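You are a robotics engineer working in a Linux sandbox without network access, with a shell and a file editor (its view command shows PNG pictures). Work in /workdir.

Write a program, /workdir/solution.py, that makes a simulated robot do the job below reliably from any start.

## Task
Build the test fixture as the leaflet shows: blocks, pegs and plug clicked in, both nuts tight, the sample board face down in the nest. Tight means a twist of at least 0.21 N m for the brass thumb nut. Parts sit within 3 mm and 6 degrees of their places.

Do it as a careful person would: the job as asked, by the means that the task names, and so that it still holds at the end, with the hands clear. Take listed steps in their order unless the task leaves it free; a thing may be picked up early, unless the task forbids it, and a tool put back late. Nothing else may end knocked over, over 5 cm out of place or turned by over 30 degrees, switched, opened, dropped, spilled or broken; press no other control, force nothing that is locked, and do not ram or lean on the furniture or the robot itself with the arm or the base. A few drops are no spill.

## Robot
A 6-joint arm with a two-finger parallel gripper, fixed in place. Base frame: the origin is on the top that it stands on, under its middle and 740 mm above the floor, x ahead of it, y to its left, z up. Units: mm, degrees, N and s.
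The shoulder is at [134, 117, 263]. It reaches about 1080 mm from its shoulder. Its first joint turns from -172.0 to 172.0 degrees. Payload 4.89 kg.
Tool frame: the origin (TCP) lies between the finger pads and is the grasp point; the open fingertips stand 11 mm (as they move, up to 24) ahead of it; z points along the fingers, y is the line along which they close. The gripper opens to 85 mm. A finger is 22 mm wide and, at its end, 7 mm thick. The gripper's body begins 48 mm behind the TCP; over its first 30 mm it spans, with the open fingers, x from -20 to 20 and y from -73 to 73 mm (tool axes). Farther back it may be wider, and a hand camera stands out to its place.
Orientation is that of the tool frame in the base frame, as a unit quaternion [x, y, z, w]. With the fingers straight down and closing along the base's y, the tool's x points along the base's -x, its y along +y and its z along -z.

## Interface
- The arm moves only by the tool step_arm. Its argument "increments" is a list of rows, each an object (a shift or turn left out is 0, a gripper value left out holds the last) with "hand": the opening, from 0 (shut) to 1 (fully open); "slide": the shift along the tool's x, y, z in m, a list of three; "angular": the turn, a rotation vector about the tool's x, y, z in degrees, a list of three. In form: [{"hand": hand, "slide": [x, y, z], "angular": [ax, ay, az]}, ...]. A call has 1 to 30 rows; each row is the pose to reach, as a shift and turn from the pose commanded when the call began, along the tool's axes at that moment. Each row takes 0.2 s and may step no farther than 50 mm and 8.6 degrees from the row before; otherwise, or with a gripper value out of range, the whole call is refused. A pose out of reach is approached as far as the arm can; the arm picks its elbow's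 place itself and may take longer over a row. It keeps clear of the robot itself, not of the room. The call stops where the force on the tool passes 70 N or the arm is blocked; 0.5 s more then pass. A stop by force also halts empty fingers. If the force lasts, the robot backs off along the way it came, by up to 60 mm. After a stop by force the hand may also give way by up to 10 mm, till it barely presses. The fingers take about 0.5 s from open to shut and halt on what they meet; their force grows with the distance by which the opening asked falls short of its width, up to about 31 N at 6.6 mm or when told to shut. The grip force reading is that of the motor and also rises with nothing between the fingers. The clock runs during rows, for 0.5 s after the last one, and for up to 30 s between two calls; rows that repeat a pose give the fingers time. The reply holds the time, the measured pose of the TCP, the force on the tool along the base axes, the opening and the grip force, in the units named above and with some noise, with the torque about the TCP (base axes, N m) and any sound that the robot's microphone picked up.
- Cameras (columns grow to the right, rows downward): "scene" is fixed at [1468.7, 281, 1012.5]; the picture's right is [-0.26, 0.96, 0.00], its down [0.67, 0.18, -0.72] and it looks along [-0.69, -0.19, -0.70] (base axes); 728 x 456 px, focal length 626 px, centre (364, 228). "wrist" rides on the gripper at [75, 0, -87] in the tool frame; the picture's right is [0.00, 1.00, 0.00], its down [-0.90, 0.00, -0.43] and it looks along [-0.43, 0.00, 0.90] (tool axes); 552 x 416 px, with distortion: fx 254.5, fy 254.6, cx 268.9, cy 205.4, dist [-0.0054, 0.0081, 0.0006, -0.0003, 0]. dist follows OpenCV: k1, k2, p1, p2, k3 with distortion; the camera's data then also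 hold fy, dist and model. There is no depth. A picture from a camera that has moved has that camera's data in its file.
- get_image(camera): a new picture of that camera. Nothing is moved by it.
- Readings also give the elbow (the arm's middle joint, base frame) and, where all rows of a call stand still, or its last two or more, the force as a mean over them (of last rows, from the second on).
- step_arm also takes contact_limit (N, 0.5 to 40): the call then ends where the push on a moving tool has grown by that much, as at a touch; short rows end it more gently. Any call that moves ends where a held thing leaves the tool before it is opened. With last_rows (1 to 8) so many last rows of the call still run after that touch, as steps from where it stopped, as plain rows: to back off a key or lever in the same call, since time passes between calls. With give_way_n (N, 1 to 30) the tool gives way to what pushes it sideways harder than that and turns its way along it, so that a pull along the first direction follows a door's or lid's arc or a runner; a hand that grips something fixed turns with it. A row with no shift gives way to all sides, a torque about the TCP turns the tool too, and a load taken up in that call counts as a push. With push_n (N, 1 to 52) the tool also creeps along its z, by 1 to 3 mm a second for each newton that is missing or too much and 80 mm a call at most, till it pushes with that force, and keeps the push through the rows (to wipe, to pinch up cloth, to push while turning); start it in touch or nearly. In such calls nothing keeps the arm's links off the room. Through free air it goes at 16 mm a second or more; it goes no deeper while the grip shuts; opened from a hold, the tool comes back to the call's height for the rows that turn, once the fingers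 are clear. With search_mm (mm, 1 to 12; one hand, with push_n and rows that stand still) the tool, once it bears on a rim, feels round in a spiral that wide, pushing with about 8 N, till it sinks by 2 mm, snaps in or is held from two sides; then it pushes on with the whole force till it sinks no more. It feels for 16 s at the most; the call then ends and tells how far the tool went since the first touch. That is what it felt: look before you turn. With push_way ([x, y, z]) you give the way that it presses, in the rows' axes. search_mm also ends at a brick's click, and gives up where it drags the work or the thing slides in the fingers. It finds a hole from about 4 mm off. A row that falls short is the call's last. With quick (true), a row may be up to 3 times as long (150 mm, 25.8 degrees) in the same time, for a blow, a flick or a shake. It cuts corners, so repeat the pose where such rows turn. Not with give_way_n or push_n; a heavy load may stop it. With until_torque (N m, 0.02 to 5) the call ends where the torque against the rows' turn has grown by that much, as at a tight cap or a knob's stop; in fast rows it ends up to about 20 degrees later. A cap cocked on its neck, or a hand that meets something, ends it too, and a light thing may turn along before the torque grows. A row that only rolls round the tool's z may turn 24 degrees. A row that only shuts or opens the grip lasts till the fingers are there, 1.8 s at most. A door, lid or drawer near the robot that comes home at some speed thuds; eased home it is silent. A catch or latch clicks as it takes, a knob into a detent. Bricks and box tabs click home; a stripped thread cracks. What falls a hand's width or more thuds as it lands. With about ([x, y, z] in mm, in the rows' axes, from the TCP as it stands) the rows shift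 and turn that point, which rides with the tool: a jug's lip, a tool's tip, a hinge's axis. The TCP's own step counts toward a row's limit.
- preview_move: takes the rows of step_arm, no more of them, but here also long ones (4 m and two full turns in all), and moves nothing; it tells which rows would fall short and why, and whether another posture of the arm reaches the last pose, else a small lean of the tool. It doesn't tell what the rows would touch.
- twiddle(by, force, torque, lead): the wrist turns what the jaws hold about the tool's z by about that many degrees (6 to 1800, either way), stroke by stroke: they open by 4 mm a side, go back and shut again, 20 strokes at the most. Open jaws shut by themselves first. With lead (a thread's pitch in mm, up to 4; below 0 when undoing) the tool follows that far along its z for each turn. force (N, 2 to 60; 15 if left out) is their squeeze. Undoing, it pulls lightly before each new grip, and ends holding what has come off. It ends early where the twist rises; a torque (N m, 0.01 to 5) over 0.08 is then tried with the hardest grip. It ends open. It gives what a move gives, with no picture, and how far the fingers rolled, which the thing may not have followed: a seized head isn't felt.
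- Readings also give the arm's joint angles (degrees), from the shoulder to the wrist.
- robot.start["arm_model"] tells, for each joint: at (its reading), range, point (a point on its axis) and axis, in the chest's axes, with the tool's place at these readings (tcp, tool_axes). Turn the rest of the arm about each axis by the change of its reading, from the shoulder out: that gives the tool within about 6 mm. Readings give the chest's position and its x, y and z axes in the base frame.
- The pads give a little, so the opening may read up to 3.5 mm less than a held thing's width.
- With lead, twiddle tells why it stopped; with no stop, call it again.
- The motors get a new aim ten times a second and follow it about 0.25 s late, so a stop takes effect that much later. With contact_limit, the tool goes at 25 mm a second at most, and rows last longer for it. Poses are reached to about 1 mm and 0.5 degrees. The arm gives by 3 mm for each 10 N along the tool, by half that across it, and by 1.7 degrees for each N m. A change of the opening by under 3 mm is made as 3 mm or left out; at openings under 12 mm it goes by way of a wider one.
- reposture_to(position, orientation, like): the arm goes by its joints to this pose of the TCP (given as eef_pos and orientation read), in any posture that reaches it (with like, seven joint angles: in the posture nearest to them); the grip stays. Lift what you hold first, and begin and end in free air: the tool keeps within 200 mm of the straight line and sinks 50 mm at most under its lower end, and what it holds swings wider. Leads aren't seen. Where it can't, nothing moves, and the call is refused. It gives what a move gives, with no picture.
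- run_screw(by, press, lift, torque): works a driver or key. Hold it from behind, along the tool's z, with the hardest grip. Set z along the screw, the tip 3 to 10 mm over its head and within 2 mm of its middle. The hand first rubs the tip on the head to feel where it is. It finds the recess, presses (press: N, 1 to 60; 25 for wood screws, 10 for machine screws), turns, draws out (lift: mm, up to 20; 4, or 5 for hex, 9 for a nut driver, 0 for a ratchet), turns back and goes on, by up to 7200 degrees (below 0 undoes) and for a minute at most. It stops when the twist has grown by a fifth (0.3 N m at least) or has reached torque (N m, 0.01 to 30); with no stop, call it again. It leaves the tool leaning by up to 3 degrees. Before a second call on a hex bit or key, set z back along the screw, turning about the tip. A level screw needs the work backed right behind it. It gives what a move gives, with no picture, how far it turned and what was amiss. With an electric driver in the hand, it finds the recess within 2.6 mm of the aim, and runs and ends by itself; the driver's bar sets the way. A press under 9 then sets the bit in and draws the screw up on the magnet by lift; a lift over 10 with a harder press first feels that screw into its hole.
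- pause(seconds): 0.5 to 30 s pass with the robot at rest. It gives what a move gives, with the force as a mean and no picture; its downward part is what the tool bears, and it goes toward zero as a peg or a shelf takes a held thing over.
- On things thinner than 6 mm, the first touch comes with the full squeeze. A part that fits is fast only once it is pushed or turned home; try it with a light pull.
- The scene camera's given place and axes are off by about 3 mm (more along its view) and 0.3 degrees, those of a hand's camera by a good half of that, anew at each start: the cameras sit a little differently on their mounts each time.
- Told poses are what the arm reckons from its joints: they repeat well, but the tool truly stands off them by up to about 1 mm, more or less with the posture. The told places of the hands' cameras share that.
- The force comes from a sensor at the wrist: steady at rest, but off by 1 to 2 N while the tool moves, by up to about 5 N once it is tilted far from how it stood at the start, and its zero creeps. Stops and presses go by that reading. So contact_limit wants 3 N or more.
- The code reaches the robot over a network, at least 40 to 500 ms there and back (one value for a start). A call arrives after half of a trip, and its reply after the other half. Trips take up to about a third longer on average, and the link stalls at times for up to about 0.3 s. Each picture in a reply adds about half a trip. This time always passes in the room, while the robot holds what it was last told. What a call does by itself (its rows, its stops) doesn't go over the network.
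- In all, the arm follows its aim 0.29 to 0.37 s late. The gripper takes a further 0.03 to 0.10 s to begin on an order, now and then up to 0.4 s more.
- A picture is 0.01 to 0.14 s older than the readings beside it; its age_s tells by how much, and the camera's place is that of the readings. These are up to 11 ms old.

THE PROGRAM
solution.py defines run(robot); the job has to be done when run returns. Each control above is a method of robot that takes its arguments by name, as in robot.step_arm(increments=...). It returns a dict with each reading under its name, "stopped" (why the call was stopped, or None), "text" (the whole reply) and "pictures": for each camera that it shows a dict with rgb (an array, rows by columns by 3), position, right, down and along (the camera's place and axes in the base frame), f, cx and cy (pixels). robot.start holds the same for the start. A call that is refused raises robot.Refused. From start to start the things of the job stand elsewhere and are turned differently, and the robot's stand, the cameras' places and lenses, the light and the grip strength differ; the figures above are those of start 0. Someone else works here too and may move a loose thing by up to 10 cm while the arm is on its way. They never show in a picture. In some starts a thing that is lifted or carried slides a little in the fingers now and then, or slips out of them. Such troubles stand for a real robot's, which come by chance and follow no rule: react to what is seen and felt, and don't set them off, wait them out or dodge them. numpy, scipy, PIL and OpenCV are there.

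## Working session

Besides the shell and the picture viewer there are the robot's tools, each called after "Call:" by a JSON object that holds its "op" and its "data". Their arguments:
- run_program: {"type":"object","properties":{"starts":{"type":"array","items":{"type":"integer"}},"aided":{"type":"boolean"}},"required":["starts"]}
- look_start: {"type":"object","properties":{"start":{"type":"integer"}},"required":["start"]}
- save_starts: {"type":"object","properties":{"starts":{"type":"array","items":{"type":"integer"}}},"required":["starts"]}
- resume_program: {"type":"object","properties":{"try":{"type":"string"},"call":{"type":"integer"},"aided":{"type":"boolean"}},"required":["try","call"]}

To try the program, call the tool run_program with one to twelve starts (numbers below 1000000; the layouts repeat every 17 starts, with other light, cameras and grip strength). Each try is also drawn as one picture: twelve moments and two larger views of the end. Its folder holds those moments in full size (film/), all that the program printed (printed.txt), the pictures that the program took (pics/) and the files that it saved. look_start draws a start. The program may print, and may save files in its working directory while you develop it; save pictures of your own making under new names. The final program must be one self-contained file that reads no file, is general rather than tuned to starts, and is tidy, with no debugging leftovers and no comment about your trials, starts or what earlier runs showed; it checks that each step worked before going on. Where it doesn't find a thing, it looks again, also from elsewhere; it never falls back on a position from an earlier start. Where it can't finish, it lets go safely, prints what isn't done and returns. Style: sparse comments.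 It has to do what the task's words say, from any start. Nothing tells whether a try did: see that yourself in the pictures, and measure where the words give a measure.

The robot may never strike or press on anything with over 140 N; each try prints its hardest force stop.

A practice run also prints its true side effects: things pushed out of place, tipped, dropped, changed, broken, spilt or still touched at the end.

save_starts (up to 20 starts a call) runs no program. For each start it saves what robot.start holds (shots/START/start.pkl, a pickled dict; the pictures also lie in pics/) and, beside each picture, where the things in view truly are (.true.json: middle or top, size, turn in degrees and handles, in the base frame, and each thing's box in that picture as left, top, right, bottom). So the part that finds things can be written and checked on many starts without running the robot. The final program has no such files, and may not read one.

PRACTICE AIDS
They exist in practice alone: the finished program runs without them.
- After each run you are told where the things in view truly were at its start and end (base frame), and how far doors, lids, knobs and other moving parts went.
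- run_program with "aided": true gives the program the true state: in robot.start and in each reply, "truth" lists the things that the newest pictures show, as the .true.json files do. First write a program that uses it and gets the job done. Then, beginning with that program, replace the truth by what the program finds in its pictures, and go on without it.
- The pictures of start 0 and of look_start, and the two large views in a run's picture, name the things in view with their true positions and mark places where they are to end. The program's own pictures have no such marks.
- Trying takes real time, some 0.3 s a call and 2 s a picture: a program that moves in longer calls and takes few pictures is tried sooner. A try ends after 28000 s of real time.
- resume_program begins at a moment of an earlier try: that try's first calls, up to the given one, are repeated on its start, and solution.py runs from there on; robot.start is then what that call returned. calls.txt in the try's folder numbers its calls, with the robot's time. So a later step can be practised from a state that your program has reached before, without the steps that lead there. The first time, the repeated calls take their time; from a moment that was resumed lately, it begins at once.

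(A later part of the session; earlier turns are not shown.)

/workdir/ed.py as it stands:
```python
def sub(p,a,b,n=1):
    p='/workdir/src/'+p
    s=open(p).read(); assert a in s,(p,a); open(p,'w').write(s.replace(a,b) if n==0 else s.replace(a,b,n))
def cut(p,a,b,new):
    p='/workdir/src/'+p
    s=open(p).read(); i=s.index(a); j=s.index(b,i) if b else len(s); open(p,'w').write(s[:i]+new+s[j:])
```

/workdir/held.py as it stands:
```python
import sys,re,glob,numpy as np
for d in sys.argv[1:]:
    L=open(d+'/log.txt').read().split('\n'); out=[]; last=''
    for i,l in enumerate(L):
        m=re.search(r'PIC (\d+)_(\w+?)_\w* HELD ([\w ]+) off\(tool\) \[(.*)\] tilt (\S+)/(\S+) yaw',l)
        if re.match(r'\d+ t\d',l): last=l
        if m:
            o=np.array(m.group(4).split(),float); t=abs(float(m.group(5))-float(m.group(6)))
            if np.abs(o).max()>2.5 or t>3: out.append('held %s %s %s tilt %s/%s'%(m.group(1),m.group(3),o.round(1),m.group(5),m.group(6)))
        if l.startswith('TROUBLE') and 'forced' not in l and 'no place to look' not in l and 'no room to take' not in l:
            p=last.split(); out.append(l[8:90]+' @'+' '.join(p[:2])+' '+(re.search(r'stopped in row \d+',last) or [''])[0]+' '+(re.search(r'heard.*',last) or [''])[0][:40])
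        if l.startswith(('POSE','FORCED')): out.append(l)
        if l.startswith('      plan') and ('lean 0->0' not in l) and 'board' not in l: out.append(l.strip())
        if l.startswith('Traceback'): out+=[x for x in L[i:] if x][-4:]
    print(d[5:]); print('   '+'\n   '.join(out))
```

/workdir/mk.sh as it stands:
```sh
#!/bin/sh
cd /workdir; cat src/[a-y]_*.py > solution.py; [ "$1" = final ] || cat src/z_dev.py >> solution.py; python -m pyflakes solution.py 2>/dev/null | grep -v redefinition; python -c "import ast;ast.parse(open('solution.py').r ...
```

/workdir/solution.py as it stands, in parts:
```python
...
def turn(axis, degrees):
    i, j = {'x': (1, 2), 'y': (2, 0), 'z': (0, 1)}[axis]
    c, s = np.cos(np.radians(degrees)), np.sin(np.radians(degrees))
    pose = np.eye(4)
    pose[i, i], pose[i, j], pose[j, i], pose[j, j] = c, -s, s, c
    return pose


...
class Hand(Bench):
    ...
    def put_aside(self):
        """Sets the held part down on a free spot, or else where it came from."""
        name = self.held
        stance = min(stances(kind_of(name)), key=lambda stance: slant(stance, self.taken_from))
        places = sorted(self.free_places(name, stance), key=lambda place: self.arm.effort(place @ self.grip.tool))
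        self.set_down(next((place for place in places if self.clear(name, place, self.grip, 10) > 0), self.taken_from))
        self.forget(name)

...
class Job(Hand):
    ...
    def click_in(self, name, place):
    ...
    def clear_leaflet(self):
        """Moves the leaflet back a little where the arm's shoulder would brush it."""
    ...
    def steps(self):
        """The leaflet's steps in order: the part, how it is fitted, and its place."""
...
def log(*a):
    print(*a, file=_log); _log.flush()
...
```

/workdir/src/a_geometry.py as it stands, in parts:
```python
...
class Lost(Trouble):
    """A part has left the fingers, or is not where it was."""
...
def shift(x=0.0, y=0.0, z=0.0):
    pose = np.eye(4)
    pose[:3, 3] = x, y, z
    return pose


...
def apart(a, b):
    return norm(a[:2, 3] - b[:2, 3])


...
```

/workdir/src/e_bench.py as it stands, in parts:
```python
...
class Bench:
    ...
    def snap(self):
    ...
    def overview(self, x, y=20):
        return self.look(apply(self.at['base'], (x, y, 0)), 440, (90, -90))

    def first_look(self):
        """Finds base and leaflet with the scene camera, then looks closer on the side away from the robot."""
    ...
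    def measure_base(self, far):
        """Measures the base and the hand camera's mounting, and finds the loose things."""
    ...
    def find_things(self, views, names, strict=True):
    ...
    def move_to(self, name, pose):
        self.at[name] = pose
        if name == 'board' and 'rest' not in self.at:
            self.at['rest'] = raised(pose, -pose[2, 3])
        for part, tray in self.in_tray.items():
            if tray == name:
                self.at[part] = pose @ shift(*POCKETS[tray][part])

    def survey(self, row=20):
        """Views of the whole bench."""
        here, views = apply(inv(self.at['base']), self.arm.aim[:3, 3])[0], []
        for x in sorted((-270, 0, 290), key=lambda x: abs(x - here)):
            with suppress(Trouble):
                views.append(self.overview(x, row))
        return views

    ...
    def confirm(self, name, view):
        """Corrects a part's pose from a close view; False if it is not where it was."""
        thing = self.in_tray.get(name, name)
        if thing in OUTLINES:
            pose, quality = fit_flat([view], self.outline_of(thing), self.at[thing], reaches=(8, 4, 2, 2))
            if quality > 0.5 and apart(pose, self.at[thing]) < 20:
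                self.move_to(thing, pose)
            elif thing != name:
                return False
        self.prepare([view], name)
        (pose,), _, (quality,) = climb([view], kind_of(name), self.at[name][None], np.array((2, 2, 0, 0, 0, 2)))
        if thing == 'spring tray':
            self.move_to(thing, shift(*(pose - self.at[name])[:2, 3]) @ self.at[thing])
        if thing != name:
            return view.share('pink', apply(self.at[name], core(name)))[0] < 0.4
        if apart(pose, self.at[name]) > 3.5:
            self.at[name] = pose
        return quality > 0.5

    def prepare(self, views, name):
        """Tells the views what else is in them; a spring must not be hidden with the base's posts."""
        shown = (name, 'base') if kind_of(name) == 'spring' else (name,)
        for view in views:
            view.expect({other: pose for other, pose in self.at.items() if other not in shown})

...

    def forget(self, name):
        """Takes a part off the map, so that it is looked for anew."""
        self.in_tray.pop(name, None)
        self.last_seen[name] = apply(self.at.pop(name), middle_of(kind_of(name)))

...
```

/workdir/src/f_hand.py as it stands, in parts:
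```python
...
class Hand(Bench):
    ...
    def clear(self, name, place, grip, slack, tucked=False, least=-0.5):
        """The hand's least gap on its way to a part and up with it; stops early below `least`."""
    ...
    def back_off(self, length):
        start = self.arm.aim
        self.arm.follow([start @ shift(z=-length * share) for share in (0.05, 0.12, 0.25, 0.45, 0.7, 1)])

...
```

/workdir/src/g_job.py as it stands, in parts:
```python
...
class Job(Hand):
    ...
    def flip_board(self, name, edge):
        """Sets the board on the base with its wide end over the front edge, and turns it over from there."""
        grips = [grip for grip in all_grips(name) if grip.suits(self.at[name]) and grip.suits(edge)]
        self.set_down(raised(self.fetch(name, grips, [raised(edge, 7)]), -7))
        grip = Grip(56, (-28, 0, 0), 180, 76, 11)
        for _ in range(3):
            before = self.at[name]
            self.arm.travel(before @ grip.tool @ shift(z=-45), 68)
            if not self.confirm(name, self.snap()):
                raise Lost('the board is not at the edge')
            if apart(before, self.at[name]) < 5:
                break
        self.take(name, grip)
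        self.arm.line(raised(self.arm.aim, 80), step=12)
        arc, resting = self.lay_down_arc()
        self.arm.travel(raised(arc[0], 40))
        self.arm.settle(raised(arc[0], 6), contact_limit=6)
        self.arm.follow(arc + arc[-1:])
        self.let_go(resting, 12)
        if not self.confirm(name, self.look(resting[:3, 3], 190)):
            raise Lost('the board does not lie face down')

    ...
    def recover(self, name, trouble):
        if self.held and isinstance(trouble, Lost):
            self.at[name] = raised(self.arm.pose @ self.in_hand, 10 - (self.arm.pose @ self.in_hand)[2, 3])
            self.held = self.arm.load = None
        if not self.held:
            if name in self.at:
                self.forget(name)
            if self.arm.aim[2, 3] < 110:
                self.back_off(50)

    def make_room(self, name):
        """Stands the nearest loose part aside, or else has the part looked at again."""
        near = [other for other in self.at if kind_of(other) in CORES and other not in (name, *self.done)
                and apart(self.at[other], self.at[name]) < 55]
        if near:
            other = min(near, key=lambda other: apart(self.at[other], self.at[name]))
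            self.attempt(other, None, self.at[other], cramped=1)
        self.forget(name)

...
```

```bash
cd /workdir && python - <<'E'
from ed import *
cut('e_bench.py',"        if thing == 'spring tray':\n            self.move_to(thing, shift","    def prepare",'''        if quality > 0.5 and (thing == 'spring tray' or apart(pose, self.at[name]) > 3.5):
            self.move_to(thing, pose if thing == name else shift(*(pose - self.at[name])[:2, 3]) @ self.at[thing])
        return quality > 0.5

''')
cut('f_hand.py',"            if not self.confirm(name, self.snap()):\n                if name in self.in_tray","                break",'''            if not self.confirm(name, self.snap()):
                raise Lost(f'the {name} is not where it was')
            if apart(before, self.at[name]) < 8 and self.clear(name, self.at[name], grip, 10, tucked) > -0.5:
''')
cut('g_job.py',"        if not self.held:\n            if name in self.at:","    def make_room",'''        if not self.held and self.arm.aim[2, 3] < 110:
            self.back_off(50)
        if name in self.at and not self.holder_moved(name):
            self.forget(name)

''')
sub('e_bench.py','''    def forget(self, name):''','''    def holder_moved(self, name):
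        """Looks for the tray that a part should be in; True if it now stands elsewhere."""
        before = self.at[name]
        if name in self.in_tray:
            self.find_things(self.survey(), [self.in_tray[name]], strict=False)
        return apart(before, self.at[name]) > 4

    def forget(self, name):''')
E
grep -n "def move_to" -A8 src/e_bench.py; grep -n "def recover" -A12 src/g_job.py; grep -h "climb confirm" runs/028_*/log.txt runs/030_*/log.txt | awk '{k=$3; q=$4; if(q !~ /^q/) q=$5; sub(/q/,"",q); a[k]=a[k]" "q} END{for(k in a) print k, a[k]}' | python -c "
import sys,numpy as np
for l in sys.stdin:
    p=l.split(); v=np.array(p[1:],float); print(p[0],len(v),np.sort(v)[:12],np.median(v))"
```

```text
114:    def move_to(self, name, pose):
115-        self.at[name] = pose
116-        if name == 'board' and 'rest' not in self.at:
117-            self.at['rest'] = raised(pose, -pose[2, 3])
118-        for part, tray in self.in_tray.items():
119-            if tray == name:
120-                self.at[part] = pose @ shift(*POCKETS[tray][part])
121-
122-    def survey(self, row=20):
275:    def recover(self, name, trouble):
276-        if self.held and isinstance(trouble, Lost):
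277-            self.at[name] = raised(self.arm.pose @ self.in_hand, 10 - (self.arm.pose @ self.in_hand)[2, 3])
278-            self.held = self.arm.load = None
279-        if not self.held and self.arm.aim[2, 3] < 110:
280-            self.back_off(50)
281-        if name in self.at and not self.holder_moved(name):
282-            self.forget(name)
283-
284-    def make_room(self, name):
285-        """Stands the nearest loose part aside, or else has the part looked at again."""
286-        near = [other for other in self.at if kind_of(other) in CORES and other not in (name, *self.done)
287-                and apart(self.at[other], self.at[name]) < 55]
nut 27 [2.65 2.7  2.75 2.79 2.79 2.8  2.82 2.82 2.86 2.9  2.91 2.91] 2.97
board 58 [-1.04 -0.82 -0.72 -0.63 -0.52 -0.51 -0.51  0.58  1.6   1.63  1.68  1.7 ] 2.175
coupler 13 [1.68 2.02 2.07 2.08 2.09 2.09 2.12 2.13 2.13 2.2  2.24 2.34] 2.12
red 16 [1.84 2.11 2.39 2.4  2.41 2.49 2.5  2.54 2.56 2.62 2.67 2.81] 2.55
plate 26 [0.68 0.88 1.31 1.61 2.56 2.62 2.63 2.64 2.66 2.68 2.69 2.7 ] 2.725
yellow 15 [-0.11  1.9   2.4   2.51  2.61  2.62  2.68  2.7   2.75  2.75  2.78  2.78] 2.7
peg 47 [-0.96  1.65  1.98  2.    2.07  2.1   2.14  2.14  2.16  2.16  2.16  2.16] 2.4
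spring 100 [-0.7   1.3   1.31  1.33  1.34  1.35  1.39  1.44  1.45  1.45  1.47  1.49] 2.55
plug 14 [2.22 2.42 2.59 2.63 2.69 2.69 2.69 2.72 2.72 2.74 2.75 2.79] 2.705
blue 10 [2.09 2.12 2.15 2.18 2.26 2.32 2.38 2.52 2.52 2.54] 2.29
```

```bash
cd /workdir && python - <<'E'
from ed import *
sub('e_bench.py',"if quality > 0.5 and (thing == 'spring tray'","if quality > 0.8 and (thing == 'spring tray'")
sub('e_bench.py',"        return quality > 0.5\n","        return quality > 0.8\n")
E
./mk.sh; cat >> solution.py <<'E'
def _build(self):
    far = self.first_look(); self.clear_leaflet(); views = self.measure_base(far)
    self.find_things(views, ('spring tray', 'block tray', 'plate', 'board'))
    for name, step, place, *a in self.steps():
        if name in ('blue', 'coupler', 'plug'):
            self.at[name] = self.at[name] @ turn('z', 180); self.in_tray.pop(name)
            try:
                self.click_in(name, place); log('FORCED reversed ok', name)
            except Trouble as t:
                log('FORCED reversed fails', name); self.put_aside()
    self.overview(0)
Job.build = _build
E
grep -n "min(ways" solution.py
```

```text
1439:            ways = [min(ways, key=lambda way: abs(wrap(yaw_of(way) - yaw_of(self.at[name]))))]
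```

```bash
cd /workdir && sed -i 's/ways = \[min(ways, key/ways = [max(ways, key/; /self.at\[name\] = self.at\[name\] @ turn(.z., 180); self.in_tray.pop/d' solution.py && tail -12 solution.py
```

```text
        print(traceback.format_exc().split('\n')[-2]); log(traceback.format_exc())
def _build(self):
    far = self.first_look(); self.clear_leaflet(); views = self.measure_base(far)
    self.find_things(views, ('spring tray', 'block tray', 'plate', 'board'))
    for name, step, place, *a in self.steps():
        if name in ('blue', 'coupler', 'plug'):
            try:
                self.click_in(name, place); log('FORCED reversed ok', name)
            except Trouble as t:
                log('FORCED reversed fails', name); self.put_aside()
    self.overview(0)
Job.build = _build
```

Call:
{"op": "run_program", "data": {"starts": [3], "aided": true}}

```text
start 3: the program ran to its end; ended at 197 s after 83 calls; force stops 0; side effects: none; picture: runs/031_start3/film.png
truly, at the start (base frame, mm): nest plate middle [621.0, 417.0, 16.0], turned 65.0 degrees; green spring middle [715.0, 164.0, 19.0], turned 61.0 degrees; green spring middle [734.0, 199.0, 19.0], turned 61.0 degrees; green spring middle [754.0, 234.0, 19.0], turned 61.0 degrees; green spring middle [773.0, 269.0, 19.0], turned 61.0 degrees; sample board middle [271.0, -117.0, 19.0], turned -23.0 degrees; red probe block middle [363.0, -210.0, 23.0], turned 46.0 degrees; yellow probe block middle [416.0, -156.0, 23.0], turned 46.0 degrees; blue probe block middle [310.0, -265.0, 23.0], turned 46.0 degrees; coil coupler middle [337.0, -238.0, 19.0], turned 46.0 degrees; brass thumb nut middle [840.0, 285.0, 21.0], turned 61.0 degrees; brass thumb nut middle [796.0, 310.0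, 21.0], turned 61.0 degrees; white guide peg middle [758.0, 140.0, 18.0], turned 61.0 degrees; white guide peg middle [778.0, 175.0, 18.0], turned 61.0 degrees; white guide peg middle [797.0, 210.0, 18.0], turned 61.0 degrees; white guide peg middle [817.0, 244.0, 18.0], turned 61.0 degrees
truly, at the end (base frame, mm): nest plate middle [621.0, 417.0, 16.0], turned 65.0 degrees; green spring middle [715.0, 164.0, 19.0], turned 61.0 degrees; green spring middle [734.0, 199.0, 19.0], turned 61.0 degrees; green spring middle [754.0, 234.0, 19.0], turned 61.0 degrees; green spring middle [773.0, 269.0, 19.0], turned 61.0 degrees; sample board middle [271.0, -117.0, 19.0], turned -23.0 degrees; red probe block middle [363.0, -210.0, 23.0], turned 46.0 degrees; yellow probe block middle [416.0, -156.0, 23.0], turned 46.0 degrees; blue probe block middle [456.0, 74.0, 43.0], turned -134.0 degrees; coil coupler middle [478.0, 85.0, 39.0], turned -135.0 degrees; brass thumb nut middle [840.0, 285.0, 21.0], turned 61.0 degrees; brass thumb nut middle [796.0, 310.0, 21.0], turned 61.0 degrees; white guide peg middle [758.0, 140.0, 18.0], turned 61.0 degrees; white guide peg middle [778.0, 175.0, 18.0], turned 61.0 degrees; white guide peg middle [797.0, 210.0, 18.0], turned 61.0 degrees; white guide peg middle [817.0, 244.0, 18.0], turned 61.0 degrees
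Not fitted: blue, coupler, red, plug, yellow, spring 1, spring 2, spring 3, spring 4, peg 1, peg 2, peg 3, peg 4, nut 1, nut 2, plate, board
```

```bash
cd /workdir && python held.py runs/031_*; grep "push_n" runs/031_start3/log.txt | cut -c1-330; ls runs/031_start3/*.png | tail -3
```

```text
031_start3
   FORCED reversed ok blue
   FORCED reversed ok coupler
   FORCED reversed ok plug
37 t100 push<click_in<_build 3 {'push_n': 30, 'search_mm': 3} [455.3, 73.1, 57.5] F [-0.5, 0.5, 2.4] tq [-0.04, -0.02, -0.01] o 43.9 g 40.4 the tool went since the first touch: [-1.8, -1.2, -8.1]; heard: snap; stopped in row 3: it sank and bears again, or is held from two sides; the commanded pose is now the measured one
54 t137 push<click_in<_build 3 {'push_n': 30, 'search_mm': 3} [478.9, 85.3, 61.1] F [0.4, -0.5, 1.9] tq [-0.02, 0.01, 0.0] o 32.0 g 41.3 the tool went since the first touch: [-0.2, 0.1, -7.1]; heard: snap; stopped in row 3: it sank and bears again, or is held from two sides; the commanded pose is now the measured one
68 t169 push<click_in<_build 3 {'push_n': 30, 'search_mm': 3} [539.4, 157.1, 67.6] F [0.9, -0.2, 2.3] tq [0.03, 0.01, -0.02] o 34.0 g 39.4 the tool went since the first touch: [-0.5, -0.4, -7.3]; heard: snap; stopped in row 3: it sank and bears again, or is held from two sides; the commanded pose is now the measured one
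runs/031_start3/015_return_leaflet_.png
runs/031_start3/016_return_leaflet_.png
runs/031_start3/film.png
```

```bash
cd /workdir && ls runs/031_start3/*.png; python - <<'E'
import cv2,glob,numpy as np
fs=[f for f in sorted(glob.glob('runs/031_start3/0*fetch*.png'))]
ims=[cv2.resize(cv2.imread(f)[120:360,130:420],None,fx=1.6,fy=1.6,interpolation=cv2.INTER_CUBIC) for f in fs[:3]]
cv2.imwrite('v/a.png',np.hstack(ims))
E
```

```text
runs/031_start3/001_look_.png
runs/031_start3/002_clear_leaflet_.png
runs/031_start3/003_look_.png
runs/031_start3/004_look_.png
runs/031_start3/005_look_.png
runs/031_start3/006_look_.png
runs/031_start3/007_look_.png
runs/031_start3/008_fetch_.png
runs/031_start3/009_click_in_blue.png
runs/031_start3/010_fetch_.png
runs/031_start3/011_click_in_coupler.png
runs/031_start3/012_fetch_.png
runs/031_start3/013_click_in_plug.png
runs/031_start3/014_look_.png
runs/031_start3/015_return_leaflet_.png
runs/031_start3/016_return_leaflet_.png
runs/031_start3/film.png
```

View /workdir/v/a.png

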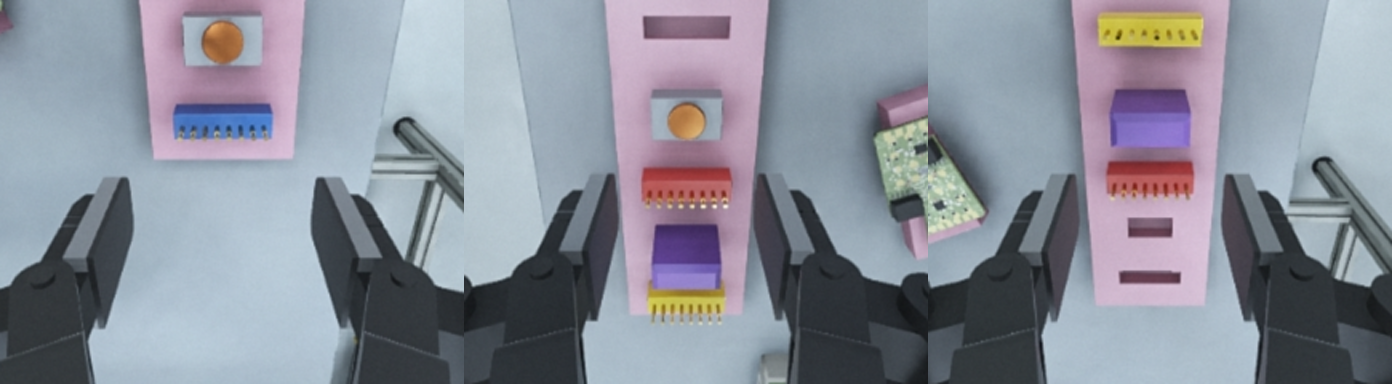

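```bash
cd /workdir && ./mk.sh
```

```text
(no output)
```

Call:
{"op": "run_program", "data": {"starts": [100,101,102,103,104,105,106,107,108,109,110,111], "aided": true}}

```text
start 100: the program ran to its end; ended at 953 s after 446 calls; force stops 0; side effects: none; picture: runs/032_start100/film.png
truly, at the start (base frame, mm): nest plate middle [640.0, 324.0, 16.0], turned 44.0 degrees; green spring middle [636.0, 89.0, 19.0], turned 45.0 degrees; green spring middle [664.0, 118.0, 19.0], turned 45.0 degrees; green spring middle [693.0, 146.0, 19.0], turned 45.0 degrees; green spring middle [721.0, 174.0, 19.0], turned 45.0 degrees; sample board middle [238.0, -26.0, 19.0], turned -78.0 degrees; red probe block middle [320.0, -201.0, 23.0], turned 42.0 degrees; yellow probe block middle [376.0, -149.0, 23.0], turned 42.0 degrees; blue probe block middle [264.0, -252.0, 23.0], turned 42.0 degrees; coil coupler middle [292.0, -226.0, 19.0], turned 42.0 degrees; brass thumb nut middle [790.0, 171.0, 21.0], turned 45.0 degrees; brass thumb nut middle [755.0, 207.0, 21.0], turned 45.0 degrees; white guide peg middle [671.0, 54.0, 18.0], turned 45.0 degrees; white guide peg middle [699.0, 82.0, 18.0], turned 45.0 degrees; white guide peg middle [728.0, 110.0, 18.0], turned 45.0 degrees; white guide peg middle [756.0, 138.0, 18.0], turned 45.0 degrees
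truly, at the end (base frame, mm): nest plate middle [452.0, 70.0, 72.0], turned 45.0 degrees; green spring middle [431.0, -21.0, 45.0], turned 45.0 degrees; green spring middle [360.0, 50.0, 45.0], turned 52.0 degrees; green spring middle [474.0, 163.0, 45.0], turned 45.0 degrees; sample board middle [452.0, 71.0, 71.0], turned 135.0 degrees; yellow probe block middle [444.0, 62.0, 43.0], turned 45.0 degrees; brass thumb nut middle [431.0, -21.0, 73.0], turned 21.0 degrees; brass thumb nut middle [474.0, 163.0, 73.0], turned 21.0 degrees; white guide peg middle [406.0, 75.0, 71.0], turned -45.0 degrees; white guide peg middle [456.0, 24.0, 71.0], turned -135.0 degrees; white guide peg middle [460.0, 105.0, 71.0], turned 135.0 degrees; white guide peg middle [499.0, 66.0, 71.0], turned -45.0 degrees; coding plug middle [540.0, 158.0, 47.0], turned 45.0 degrees; leaflet middle [335.0, 303.0, 133.0], turned 42.0 degrees
The fixture is built.

start 101: the program ran to its end; ended at 889 s after 341 calls; force stops 0; side effects: none; picture: runs/032_start101/film.png
truly, at the start (base frame, mm): nest plate middle [668.0, 325.0, 16.0], turned 61.0 degrees; green spring middle [666.0, 113.0, 19.0], turned 46.0 degrees; green spring middle [694.0, 141.0, 19.0], turned 46.0 degrees; green spring middle [722.0, 170.0, 19.0], turned 46.0 degrees; green spring middle [749.0, 199.0, 19.0], turned 46.0 degrees; sample board middle [278.0, -53.0, 19.0], turned -39.0 degrees; red probe block middle [390.0, -195.0, 23.0], turned 39.0 degrees; yellow probe block middle [449.0, -148.0, 23.0], turned 39.0 degrees; blue probe block middle [331.0, -243.0, 23.0], turned 39.0 degrees; coil coupler middle [360.0, -219.0, 19.0], turned 39.0 degrees; brass thumb nut middle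 [818.0, 199.0, 21.0], turned 46.0 degrees; brass thumb nut middle [782.0, 233.0, 21.0], turned 46.0 degrees; white guide peg middle [703.0, 78.0, 18.0], turned 46.0 degrees; white guide peg middle [730.0, 107.0, 18.0], turned 46.0 degrees; white guide peg middle [758.0, 136.0, 18.0], turned 46.0 degrees; white guide peg middle [785.0, 165.0, 18.0], turned 46.0 degrees
truly, at the end (base frame, mm): nest plate middle [452.0, 70.0, 72.0], turned 45.0 degrees; sample board middle [452.0, 70.0, 71.0], turned 135.0 degrees; brass thumb nut middle [431.0, -21.0, 73.0], turned 22.0 degrees; brass thumb nut middle [474.0, 163.0, 73.0], turned 18.0 degrees; white guide peg middle [406.0, 74.0, 71.0], turned 45.0 degrees; white guide peg middle [456.0, 24.0, 71.0], turned -135.0 degrees; white guide peg middle [460.0, 105.0, 71.0], turned -45.0 degrees; white guide peg middle [499.0, 66.0, 71.0], turned 45.0 degrees; coding plug middle [540.0, 158.0, 47.0], turned 45.0 degrees; sample rest middle [278.0, -53.0, 7.0], turned 51.0 degrees; probe block holder middle [390.0, -195.0, 7.0], turned 39.0 degrees; leaflet middle [229.0, 304.0, 133.0], turned 33.0 degrees; spring holder middle [743.0, 157.0, 7.0], turned 46.0 degrees
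The fixture is built.

start 102: the program ran to its end; ended at 1017 s after 443 calls; force stops 0; side effects: none; picture: runs/032_start102/film.png
truly, at the start (base frame, mm): nest plate middle [645.0, 337.0, 16.0], turned 25.0 degrees; green spring middle [683.0, 158.0, 19.0], turned 41.0 degrees; green spring middle [713.0, 184.0, 19.0], turned 41.0 degrees; green spring middle [743.0, 210.0, 19.0], turned 41.0 degrees; green spring middle [774.0, 236.0, 19.0], turned 41.0 degrees; sample board middle [284.0, -3.0, 19.0], turned -61.0 degrees; red probe block middle [318.0, -185.0, 23.0], turned 43.0 degrees; yellow probe block middle [374.0, -134.0, 23.0], turned 43.0 degrees; blue probe block middle [262.0, -236.0, 23.0], turned 43.0 degrees; coil coupler middle [290.0, -211.0, 19.0], turned 43.0 degrees; brass thumb nut middle [842.0, 229.0, 21.0], turned 41.0 degrees; brass thumb nut middle [810.0, 267.0, 21.0], turned 41.0 degrees; white guide peg middle [715.0, 120.0, 18.0], turned 41.0 degrees; white guide peg middle [745.0, 146.0, 18.0], turned 41.0 degrees; white guide peg middle [776.0, 172.0, 18.0], turned 41.0 degrees; white guide peg middle [806.0, 198.0, 18.0], turned 41.0 degrees
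truly, at the end (base frame, mm): nest plate middle [453.0, 70.0, 72.0], turned 45.0 degrees; sample board middle [453.0, 70.0, 71.0], turned 135.0 degrees; blue probe block middle [456.0, 74.0, 43.0], turned 45.0 degrees; brass thumb nut middle [431.0, -21.0, 73.0], turned 17.0 degrees; brass thumb nut middle [474.0, 163.0, 73.0], turned -12.0 degrees; white guide peg middle [406.0, 74.0, 71.0], turned -45.0 degrees; white guide peg middle [457.0, 24.0, 71.0], turned -135.0 degrees; white guide peg middle [461.0, 105.0, 71.0], turned -45.0 degrees; white guide peg middle [499.0, 66.0, 71.0], turned 45.0 degrees; coding plug middle [540.0, 159.0, 47.0], turned 45.0 degrees; sample rest middle [284.0, -3.0, 7.0], turned 29.0 degrees; probe block holder middle [318.0, -185.0, 7.0], turned 43.0 degrees; leaflet middle [306.0, 357.0, 133.0], turned 39.0 degrees; spring holder middle [763.0, 194.0, 7.0], turned 40.0 degrees
The fixture is built.

start 103: the program ran to its end; ended at 1237 s after 386 calls; force stops 0; side effects: fx nut1 on the floor; picture: runs/032_start103/film.png
truly, at the start (base frame, mm): nest plate middle [286.0, -156.0, 16.0], turned 87.0 degrees; green spring middle [441.0, -330.0, 19.0], turned 92.0 degrees; green spring middle [440.0, -290.0, 19.0], turned 92.0 degrees; green spring middle [439.0, -250.0, 19.0], turned 92.0 degrees; green spring middle [438.0, -210.0, 19.0], turned 92.0 degrees; sample board middle [262.0, -733.0, 19.0], turned 4.0 degrees; red probe block middle [390.0, -760.0, 23.0], turned 113.0 degrees; yellow probe block middle [360.0, -690.0, 23.0], turned 113.0 degrees; blue probe block middle [420.0, -830.0, 23.0], turned 113.0 degrees; coil coupler middle [405.0, -795.0, 19.0], turned 113.0 degrees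; brass thumb nut middle [486.0, -161.0, 21.0], turned 92.0 degrees; brass thumb nut middle [436.0, -163.0, 21.0], turned 92.0 degrees; white guide peg middle [491.0, -328.0, 18.0], turned 92.0 degrees; white guide peg middle [490.0, -288.0, 18.0], turned 92.0 degrees; white guide peg middle [489.0, -248.0, 18.0], turned 92.0 degrees; white guide peg middle [488.0, -208.0, 18.0], turned 92.0 degrees
truly, at the end (base frame, mm): nest plate middle [319.0, -480.0, 72.0], turned 90.0 degrees; green spring middle [371.0, -560.0, 45.0], turned 69.0 degrees; sample board middle [465.0, -512.0, 5.0], turned -32.0 degrees; red probe block middle [320.0, -509.0, 43.0], turned 90.0 degrees; yellow probe block middle [320.0, -492.0, 43.0], turned 90.0 degrees; blue probe block middle [320.0, -475.0, 43.0], turned 90.0 degrees; brass thumb nut middle [370.0, -560.0, 73.0], turned 64.0 degrees; white guide peg middle [491.0, -328.0, 18.0], turned 92.0 degrees; white guide peg middle [490.0, -288.0, 18.0], turned 92.0 degrees; white guide peg middle [489.0, -248.0, 18.0], turned 92.0 degrees; white guide peg middle [488.0, -208.0, 18.0], turned 92.0 degrees; coding plug middle [375.0, -725.0, 27.0], turned 113.0 degrees; leaflet middle [86.0, -538.0, 133.0], turned 97.0 degrees; sample rest middle [262.0, -733.0, 7.0], turned 94.0 degrees; spring holder middle [464.0, -244.0, 7.0], turned 92.0 degrees; probe block holder middle [390.0, -760.0, 7.0], turned 113.0 degrees
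Stopped: the nut 2 could not be fitted.
Not fitted: plug, peg 1, peg 2, peg 3, peg 4, nut 2, board

start 104: the program ran to its end; ended at 1046 s after 454 calls; force stops 0; side effects: none; picture: runs/032_start104/film.png
truly, at the start (base frame, mm): nest plate middle [622.0, 418.0, 16.0], turned 53.0 degrees; green spring middle [710.0, 179.0, 19.0], turned 63.0 degrees; green spring middle [728.0, 215.0, 19.0], turned 63.0 degrees; green spring middle [746.0, 251.0, 19.0], turned 63.0 degrees; green spring middle [764.0, 286.0, 19.0], turned 63.0 degrees; sample board middle [205.0, -106.0, 19.0], turned -22.0 degrees; red probe block middle [302.0, -199.0, 23.0], turned 64.0 degrees; yellow probe block middle [335.0, -131.0, 23.0], turned 64.0 degrees; blue probe block middle [269.0, -268.0, 23.0], turned 64.0 degrees; coil coupler middle [286.0, -234.0, 19.0], turned 64.0 degrees; brass thumb nut middle [830.0, 306.0, 21.0], turned 63.0 degrees; brass thumb nut middle [785.0, 328.0, 21.0], turned 63.0 degrees; white guide peg middle [754.0, 157.0, 18.0], turned 63.0 degrees; white guide peg middle [772.0, 192.0, 18.0], turned 63.0 degrees; white guide peg middle [790.0, 228.0, 18.0], turned 63.0 degrees; white guide peg middle [808.0, 264.0, 18.0], turned 63.0 degrees
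truly, at the end (base frame, mm): nest plate middle [452.0, 70.0, 72.0], turned 45.0 degrees; green spring middle [361.0, 50.0, 45.0], turned 45.0 degrees; green spring middle [474.0, 163.0, 45.0], turned 45.0 degrees; sample board middle [453.0, 70.0, 71.0], turned 135.0 degrees; yellow probe block middle [444.0, 62.0, 43.0], turned 45.0 degrees; brass thumb nut middle [431.0, -21.0, 73.0], turned 28.0 degrees; brass thumb nut middle [474.0, 163.0, 73.0], turned 20.0 degrees; white guide peg middle [406.0, 74.0, 71.0], turned -45.0 degrees; white guide peg middle [456.0, 24.0, 71.0], turned -135.0 degrees; white guide peg middle [460.0, 105.0, 71.0], turned 135.0 degrees; white guide peg middle [499.0, 66.0, 71.0], turned 135.0 degrees; coding plug middle [540.0, 158.0, 47.0], turned 45.0 degrees; leaflet middle [303.0, 321.0, 133.0], turned 62.0 degrees
The fixture is built.

start 105: the program ran to its end; ended at 1138 s after 438 calls; force stops 0; side effects: none; picture: runs/032_start105/film.png
truly, at the start (base frame, mm): nest plate middle [621.0, 417.0, 16.0], turned 65.0 degrees; green spring middle [715.0, 164.0, 19.0], turned 61.0 degrees; green spring middle [734.0, 199.0, 19.0], turned 61.0 degrees; green spring middle [754.0, 234.0, 19.0], turned 61.0 degrees; green spring middle [773.0, 269.0, 19.0], turned 61.0 degrees; sample board middle [271.0, -117.0, 19.0], turned -23.0 degrees; red probe block middle [363.0, -210.0, 23.0], turned 46.0 degrees; yellow probe block middle [416.0, -156.0, 23.0], turned 46.0 degrees; blue probe block middle [310.0, -265.0, 23.0], turned 46.0 degrees; coil coupler middle [337.0, -238.0, 19.0], turned 46.0 degrees; brass thumb nut middle [840.0, 285.0, 21.0], turned 61.0 degrees; brass thumb nut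 middle [796.0, 310.0, 21.0], turned 61.0 degrees; white guide peg middle [758.0, 140.0, 18.0], turned 61.0 degrees; white guide peg middle [778.0, 175.0, 18.0], turned 61.0 degrees; white guide peg middle [797.0, 210.0, 18.0], turned 61.0 degrees; white guide peg middle [817.0, 244.0, 18.0], turned 61.0 degrees
truly, at the end (base frame, mm): nest plate middle [452.0, 70.0, 72.0], turned 45.0 degrees; green spring middle [360.0, 50.0, 45.0], turned 45.0 degrees; green spring middle [544.0, 92.0, 45.0], turned 45.0 degrees; green spring middle [474.0, 163.0, 45.0], turned 45.0 degrees; sample board middle [452.0, 71.0, 71.0], turned 135.0 degrees; brass thumb nut middle [431.0, -21.0, 73.0], turned 19.0 degrees; brass thumb nut middle [474.0, 163.0, 73.0], turned 21.0 degrees; white guide peg middle [406.0, 75.0, 71.0], turned -45.0 degrees; white guide peg middle [457.0, 24.0, 71.0], turned -135.0 degrees; white guide peg middle [460.0, 105.0, 71.0], turned 135.0 degrees; white guide peg middle [499.0, 66.0, 71.0], turned -45.0 degrees; coding plug middle [540.0, 158.0, 47.0], turned 45.0 degrees; leaflet middle [292.0, 336.0, 133.0], turned 46.0 degrees
The fixture is built.

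start 106: the program ran to its end; ended at 1089 s after 445 calls; force stops 0; side effects: none; picture: runs/032_start106/film.png
truly, at the start (base frame, mm): nest plate middle [668.0, 387.0, 16.0], turned 20.0 degrees; green spring middle [734.0, 172.0, 19.0], turned 46.0 degrees; green spring middle [761.0, 201.0, 19.0], turned 46.0 degrees; green spring middle [789.0, 230.0, 19.0], turned 46.0 degrees; green spring middle [817.0, 259.0, 19.0], turned 46.0 degrees; sample board middle [253.0, -132.0, 19.0], turned -77.0 degrees; red probe block middle [353.0, -232.0, 23.0], turned 34.0 degrees; yellow probe block middle [416.0, -190.0, 23.0], turned 34.0 degrees; blue probe block middle [290.0, -275.0, 23.0], turned 34.0 degrees; coil coupler middle [322.0, -254.0, 19.0], turned 34.0 degrees; brass thumb nut middle [885.0, 258.0, 21.0], turned 46.0 degrees; brass thumb nut middle [849.0, 293.0, 21.0], turned 46.0 degrees; white guide peg middle [770.0, 137.0, 18.0], turned 46.0 degrees; white guide peg middle [798.0, 166.0, 18.0], turned 46.0 degrees; white guide peg middle [825.0, 195.0, 18.0], turned 46.0 degrees; white guide peg middle [853.0, 224.0, 18.0], turned 46.0 degrees
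truly, at the end (base frame, mm): nest plate middle [452.0, 70.0, 72.0], turned 45.0 degrees; green spring middle [361.0, 49.0, 45.0], turned 40.0 degrees; green spring middle [544.0, 91.0, 45.0], turned 45.0 degrees; green spring middle [474.0, 163.0, 45.0], turned 45.0 degrees; sample board middle [453.0, 71.0, 71.0], turned 135.0 degrees; brass thumb nut middle [431.0, -21.0, 73.0], turned 17.0 degrees; brass thumb nut middle [474.0, 163.0, 73.0], turned -39.0 degrees; white guide peg middle [406.0, 74.0, 71.0], turned 45.0 degrees; white guide peg middle [457.0, 24.0, 71.0], turned -135.0 degrees; white guide peg middle [460.0, 105.0, 71.0], turned 135.0 degrees; white guide peg middle [499.0, 66.0, 71.0], turned 135.0 degrees; coding plug middle [540.0, 158.0, 47.0], turned 45.0 degrees; leaflet middle [297.0, 321.0, 133.0], turned 48.0 degrees
The fixture is built.

start 107: the program ran to its end; ended at 159 s after 58 calls; force stops 0; side effects: none; picture: runs/032_start107/film.png
truly, at the start (base frame, mm): nest plate middle [654.0, 379.0, 16.0], turned 73.0 degrees; green spring middle [662.0, 114.0, 19.0], turned 43.0 degrees; green spring middle [691.0, 141.0, 19.0], turned 43.0 degrees; green spring middle [720.0, 169.0, 19.0], turned 43.0 degrees; green spring middle [749.0, 196.0, 19.0], turned 43.0 degrees; sample board middle [227.0, -99.0, 19.0], turned -40.0 degrees; red probe block middle [437.0, -157.0, 23.0], turned 39.0 degrees; yellow probe block middle [496.0, -109.0, 23.0], turned 39.0 degrees; blue probe block middle [378.0, -205.0, 23.0], turned 39.0 degrees; coil coupler middle [407.0, -181.0, 19.0], turned 39.0 degrees; brass thumb nut middle [818.0, 191.0, 21.0], turned 43.0 degrees; brass thumb nut middle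 [784.0, 228.0, 21.0], turned 43.0 degrees; white guide peg middle [696.0, 77.0, 18.0], turned 43.0 degrees; white guide peg middle [725.0, 105.0, 18.0], turned 43.0 degrees; white guide peg middle [754.0, 132.0, 18.0], turned 43.0 degrees; white guide peg middle [783.0, 159.0, 18.0], turned 43.0 degrees
truly, at the end (base frame, mm): nest plate middle [654.0, 379.0, 16.0], turned 73.0 degrees; green spring middle [662.0, 114.0, 19.0], turned 43.0 degrees; green spring middle [691.0, 141.0, 19.0], turned 43.0 degrees; green spring middle [720.0, 169.0, 19.0], turned 43.0 degrees; green spring middle [749.0, 196.0, 19.0], turned 43.0 degrees; sample board middle [227.0, -99.0, 19.0], turned -40.0 degrees; red probe block middle [437.0, -157.0, 23.0], turned 39.0 degrees; yellow probe block middle [496.0, -109.0, 23.0], turned 39.0 degrees; blue probe block middle [378.0, -205.0, 23.0], turned 39.0 degrees; coil coupler middle [407.0, -181.0, 19.0], turned 39.0 degrees; brass thumb nut middle [818.0, 191.0, 21.0], turned 43.0 degrees; brass thumb nut middle [784.0, 228.0, 21.0], turned 43.0 degrees; white guide peg middle [696.0, 77.0, 18.0], turned 43.0 degrees; white guide peg middle [725.0, 105.0, 18.0], turned 43.0 degrees; white guide peg middle [754.0, 132.0, 18.0], turned 43.0 degrees; white guide peg middle [783.0, 159.0, 18.0], turned 43.0 degrees
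Stopped: the base could not be measured.
Not fitted: blue, coupler, red, plug, yellow, spring 1, spring 2, spring 3, spring 4, peg 1, peg 2, peg 3, peg 4, nut 1, nut 2, plate, board

start 108: the program ran to its end; ended at 966 s after 408 calls; force stops 0; side effects: none; picture: runs/032_start108/film.png
truly, at the start (base frame, mm): nest plate middle [681.0, 356.0, 16.0], turned 49.0 degrees; green spring middle [717.0, 222.0, 19.0], turned 46.0 degrees; green spring middle [745.0, 251.0, 19.0], turned 46.0 degrees; green spring middle [772.0, 280.0, 19.0], turned 46.0 degrees; green spring middle [800.0, 309.0, 19.0], turned 46.0 degrees; sample board middle [293.0, -42.0, 19.0], turned -57.0 degrees; red probe block middle [401.0, -138.0, 23.0], turned 34.0 degrees; yellow probe block middle [464.0, -96.0, 23.0], turned 34.0 degrees; blue probe block middle [339.0, -181.0, 23.0], turned 34.0 degrees; coil coupler middle [370.0, -159.0, 19.0], turned 34.0 degrees; brass thumb nut middle [868.0, 308.0, 21.0], turned 46.0 degrees; brass thumb nut middle [832.0, 343.0, 21.0], turned 46.0 degrees; white guide peg middle [753.0, 187.0, 18.0], turned 46.0 degrees; white guide peg middle [781.0, 216.0, 18.0], turned 46.0 degrees; white guide peg middle [808.0, 245.0, 18.0], turned 46.0 degrees; white guide peg middle [836.0, 274.0, 18.0], turned 46.0 degrees
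truly, at the end (base frame, mm): nest plate middle [452.0, 70.0, 72.0], turned 45.0 degrees; green spring middle [361.0, 49.0, 45.0], turned 45.0 degrees; green spring middle [545.0, 92.0, 45.0], turned 45.0 degrees; green spring middle [474.0, 163.0, 45.0], turned 44.0 degrees; sample board middle [452.0, 69.0, 71.0], turned 135.0 degrees; brass thumb nut middle [431.0, -21.0, 73.0], turned 19.0 degrees; brass thumb nut middle [474.0, 163.0, 73.0], turned 17.0 degrees; white guide peg middle [406.0, 74.0, 71.0], turned -45.0 degrees; white guide peg middle [456.0, 24.0, 71.0], turned -135.0 degrees; white guide peg middle [460.0, 105.0, 71.0], turned 46.0 degrees; white guide peg middle [499.0, 66.0, 71.0], turned -45.0 degrees; coding plug middle [540.0, 158.0, 47.0], turned 45.0 degrees; leaflet middle [325.0, 291.0, 133.0], turned 40.0 degrees
The fixture is built.

start 109: the program ran to its end; ended at 1089 s after 406 calls; force stops 0; side effects: none; picture: runs/032_start109/film.png
truly, at the start (base frame, mm): nest plate middle [605.0, 309.0, 16.0], turned 24.0 degrees; green spring middle [701.0, 197.0, 19.0], turned 43.0 degrees; green spring middle [730.0, 224.0, 19.0], turned 43.0 degrees; green spring middle [759.0, 252.0, 19.0], turned 43.0 degrees; green spring middle [789.0, 279.0, 19.0], turned 43.0 degrees; sample board middle [288.0, -7.0, 19.0], turned -54.0 degrees; red probe block middle [370.0, -177.0, 23.0], turned 46.0 degrees; yellow probe block middle [424.0, -123.0, 23.0], turned 46.0 degrees; blue probe block middle [317.0, -231.0, 23.0], turned 46.0 degrees; coil coupler middle [344.0, -204.0, 19.0], turned 46.0 degrees; brass thumb nut middle [857.0, 275.0, 21.0], turned 43.0 degrees; brass thumb nut middle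 [823.0, 311.0, 21.0], turned 43.0 degrees; white guide peg middle [735.0, 161.0, 18.0], turned 43.0 degrees; white guide peg middle [764.0, 188.0, 18.0], turned 43.0 degrees; white guide peg middle [794.0, 215.0, 18.0], turned 43.0 degrees; white guide peg middle [823.0, 243.0, 18.0], turned 43.0 degrees
truly, at the end (base frame, mm): nest plate middle [453.0, 70.0, 72.0], turned 45.0 degrees; green spring middle [360.0, 50.0, 45.0], turned 45.0 degrees; green spring middle [474.0, 163.0, 45.0], turned 45.0 degrees; sample board middle [453.0, 71.0, 71.0], turned 135.0 degrees; yellow probe block middle [444.0, 62.0, 43.0], turned 45.0 degrees; brass thumb nut middle [431.0, -21.0, 73.0], turned -39.0 degrees; brass thumb nut middle [474.0, 163.0, 73.0], turned 12.0 degrees; white guide peg middle [406.0, 74.0, 71.0], turned 45.0 degrees; white guide peg middle [457.0, 24.0, 71.0], turned -134.0 degrees; white guide peg middle [461.0, 105.0, 71.0], turned -45.0 degrees; white guide peg middle [499.0, 66.0, 71.0], turned -46.0 degrees; coding plug middle [540.0, 158.0, 47.0], turned 45.0 degrees; leaflet middle [333.0, 317.0, 133.0], turned 45.0 degrees
The fixture is built.

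start 110: the program ran to its end; ended at 1130 s after 457 calls; force stops 0; side effects: none; picture: runs/032_start110/film.png
truly, at the start (base frame, mm): nest plate middle [259.0, -206.0, 16.0], turned 99.0 degrees; green spring middle [425.0, -308.0, 19.0], turned 94.0 degrees; green spring middle [423.0, -268.0, 19.0], turned 94.0 degrees; green spring middle [420.0, -229.0, 19.0], turned 94.0 degrees; green spring middle [417.0, -189.0, 19.0], turned 94.0 degrees; sample board middle [157.0, -648.0, 19.0], turned -7.0 degrees; red probe block middle [367.0, -779.0, 23.0], turned 90.0 degrees; yellow probe block middle [367.0, -703.0, 23.0], turned 90.0 degrees; blue probe block middle [367.0, -855.0, 23.0], turned 90.0 degrees; coil coupler middle [367.0, -817.0, 19.0], turned 90.0 degrees; brass thumb nut middle [463.0, -138.0, 21.0], turned 94.0 degrees; brass thumb nut middle [414.0, -142.0, 21.0], turned 94.0 degrees; white guide peg middle [475.0, -305.0, 18.0], turned 94.0 degrees; white guide peg middle [473.0, -265.0, 18.0], turned 94.0 degrees; white guide peg middle [470.0, -225.0, 18.0], turned 94.0 degrees; white guide peg middle [467.0, -185.0, 18.0], turned 94.0 degrees
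truly, at the end (base frame, mm): nest plate middle [321.0, -480.0, 72.0], turned 90.0 degrees; sample board middle [321.0, -480.0, 71.0], turned -180.0 degrees; brass thumb nut middle [370.0, -560.0, 73.0], turned 63.0 degrees; brass thumb nut middle [270.0, -400.0, 73.0], turned 64.0 degrees; white guide peg middle [285.0, -510.0, 71.0], turned 90.0 degrees; white guide peg middle [356.0, -510.0, 71.0], turned -90.0 degrees; white guide peg middle [302.0, -451.0, 71.0], turned 0.0 degrees; white guide peg middle [356.0, -450.0, 71.0], turned 0.0 degrees; coding plug middle [320.0, -356.0, 47.0], turned 90.0 degrees; sample rest middle [157.0, -648.0, 7.0], turned 83.0 degrees; leaflet middle [4.0, -494.0, 133.0], turned 88.0 degrees; spring holder middle [444.0, -222.0, 7.0], turned 94.0 degrees; probe block holder middle [367.0, -779.0, 7.0], turned 90.0 degrees
The fixture is built.

start 111: the program ran to its end; ended at 978 s after 448 calls; force stops 0; side effects: none; picture: runs/032_start111/film.png
truly, at the start (base frame, mm): nest plate middle [622.0, 386.0, 16.0], turned 30.0 degrees; green spring middle [673.0, 225.0, 19.0], turned 40.0 degrees; green spring middle [703.0, 251.0, 19.0], turned 40.0 degrees; green spring middle [734.0, 276.0, 19.0], turned 40.0 degrees; green spring middle [765.0, 302.0, 19.0], turned 40.0 degrees; sample board middle [274.0, -43.0, 19.0], turned -21.0 degrees; red probe block middle [300.0, -223.0, 23.0], turned 66.0 degrees; yellow probe block middle [331.0, -154.0, 23.0], turned 66.0 degrees; blue probe block middle [269.0, -293.0, 23.0], turned 66.0 degrees; coil coupler middle [285.0, -258.0, 19.0], turned 66.0 degrees; brass thumb nut middle [833.0, 293.0, 21.0], turned 40.0 degrees; brass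 thumb nut middle [801.0, 332.0, 21.0], turned 40.0 degrees; white guide peg middle [705.0, 187.0, 18.0], turned 40.0 degrees; white guide peg middle [735.0, 212.0, 18.0], turned 40.0 degrees; white guide peg middle [766.0, 238.0, 18.0], turned 40.0 degrees; white guide peg middle [797.0, 263.0, 18.0], turned 40.0 degrees
truly, at the end (base frame, mm): nest plate middle [452.0, 71.0, 72.0], turned 45.0 degrees; green spring middle [361.0, 50.0, 45.0], turned 45.0 degrees; green spring middle [544.0, 92.0, 45.0], turned 60.0 degrees; green spring middle [474.0, 163.0, 45.0], turned 45.0 degrees; sample board middle [453.0, 71.0, 71.0], turned 135.0 degrees; yellow probe block middle [444.0, 62.0, 43.0], turned 45.0 degrees; brass thumb nut middle [431.0, -21.0, 73.0], turned 18.0 degrees; brass thumb nut middle [474.0, 163.0, 73.0], turned 19.0 degrees; white guide peg middle [406.0, 75.0, 71.0], turned -135.0 degrees; white guide peg middle [456.0, 25.0, 71.0], turned 135.0 degrees; white guide peg middle [460.0, 106.0, 71.0], turned -45.0 degrees; white guide peg middle [499.0, 67.0, 71.0], turned 45.0 degrees; coding plug middle [541.0, 158.0, 47.0], turned 45.0 degrees; leaflet middle [333.0, 266.0, 133.0], turned 44.0 degrees
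The fixture is built.
```

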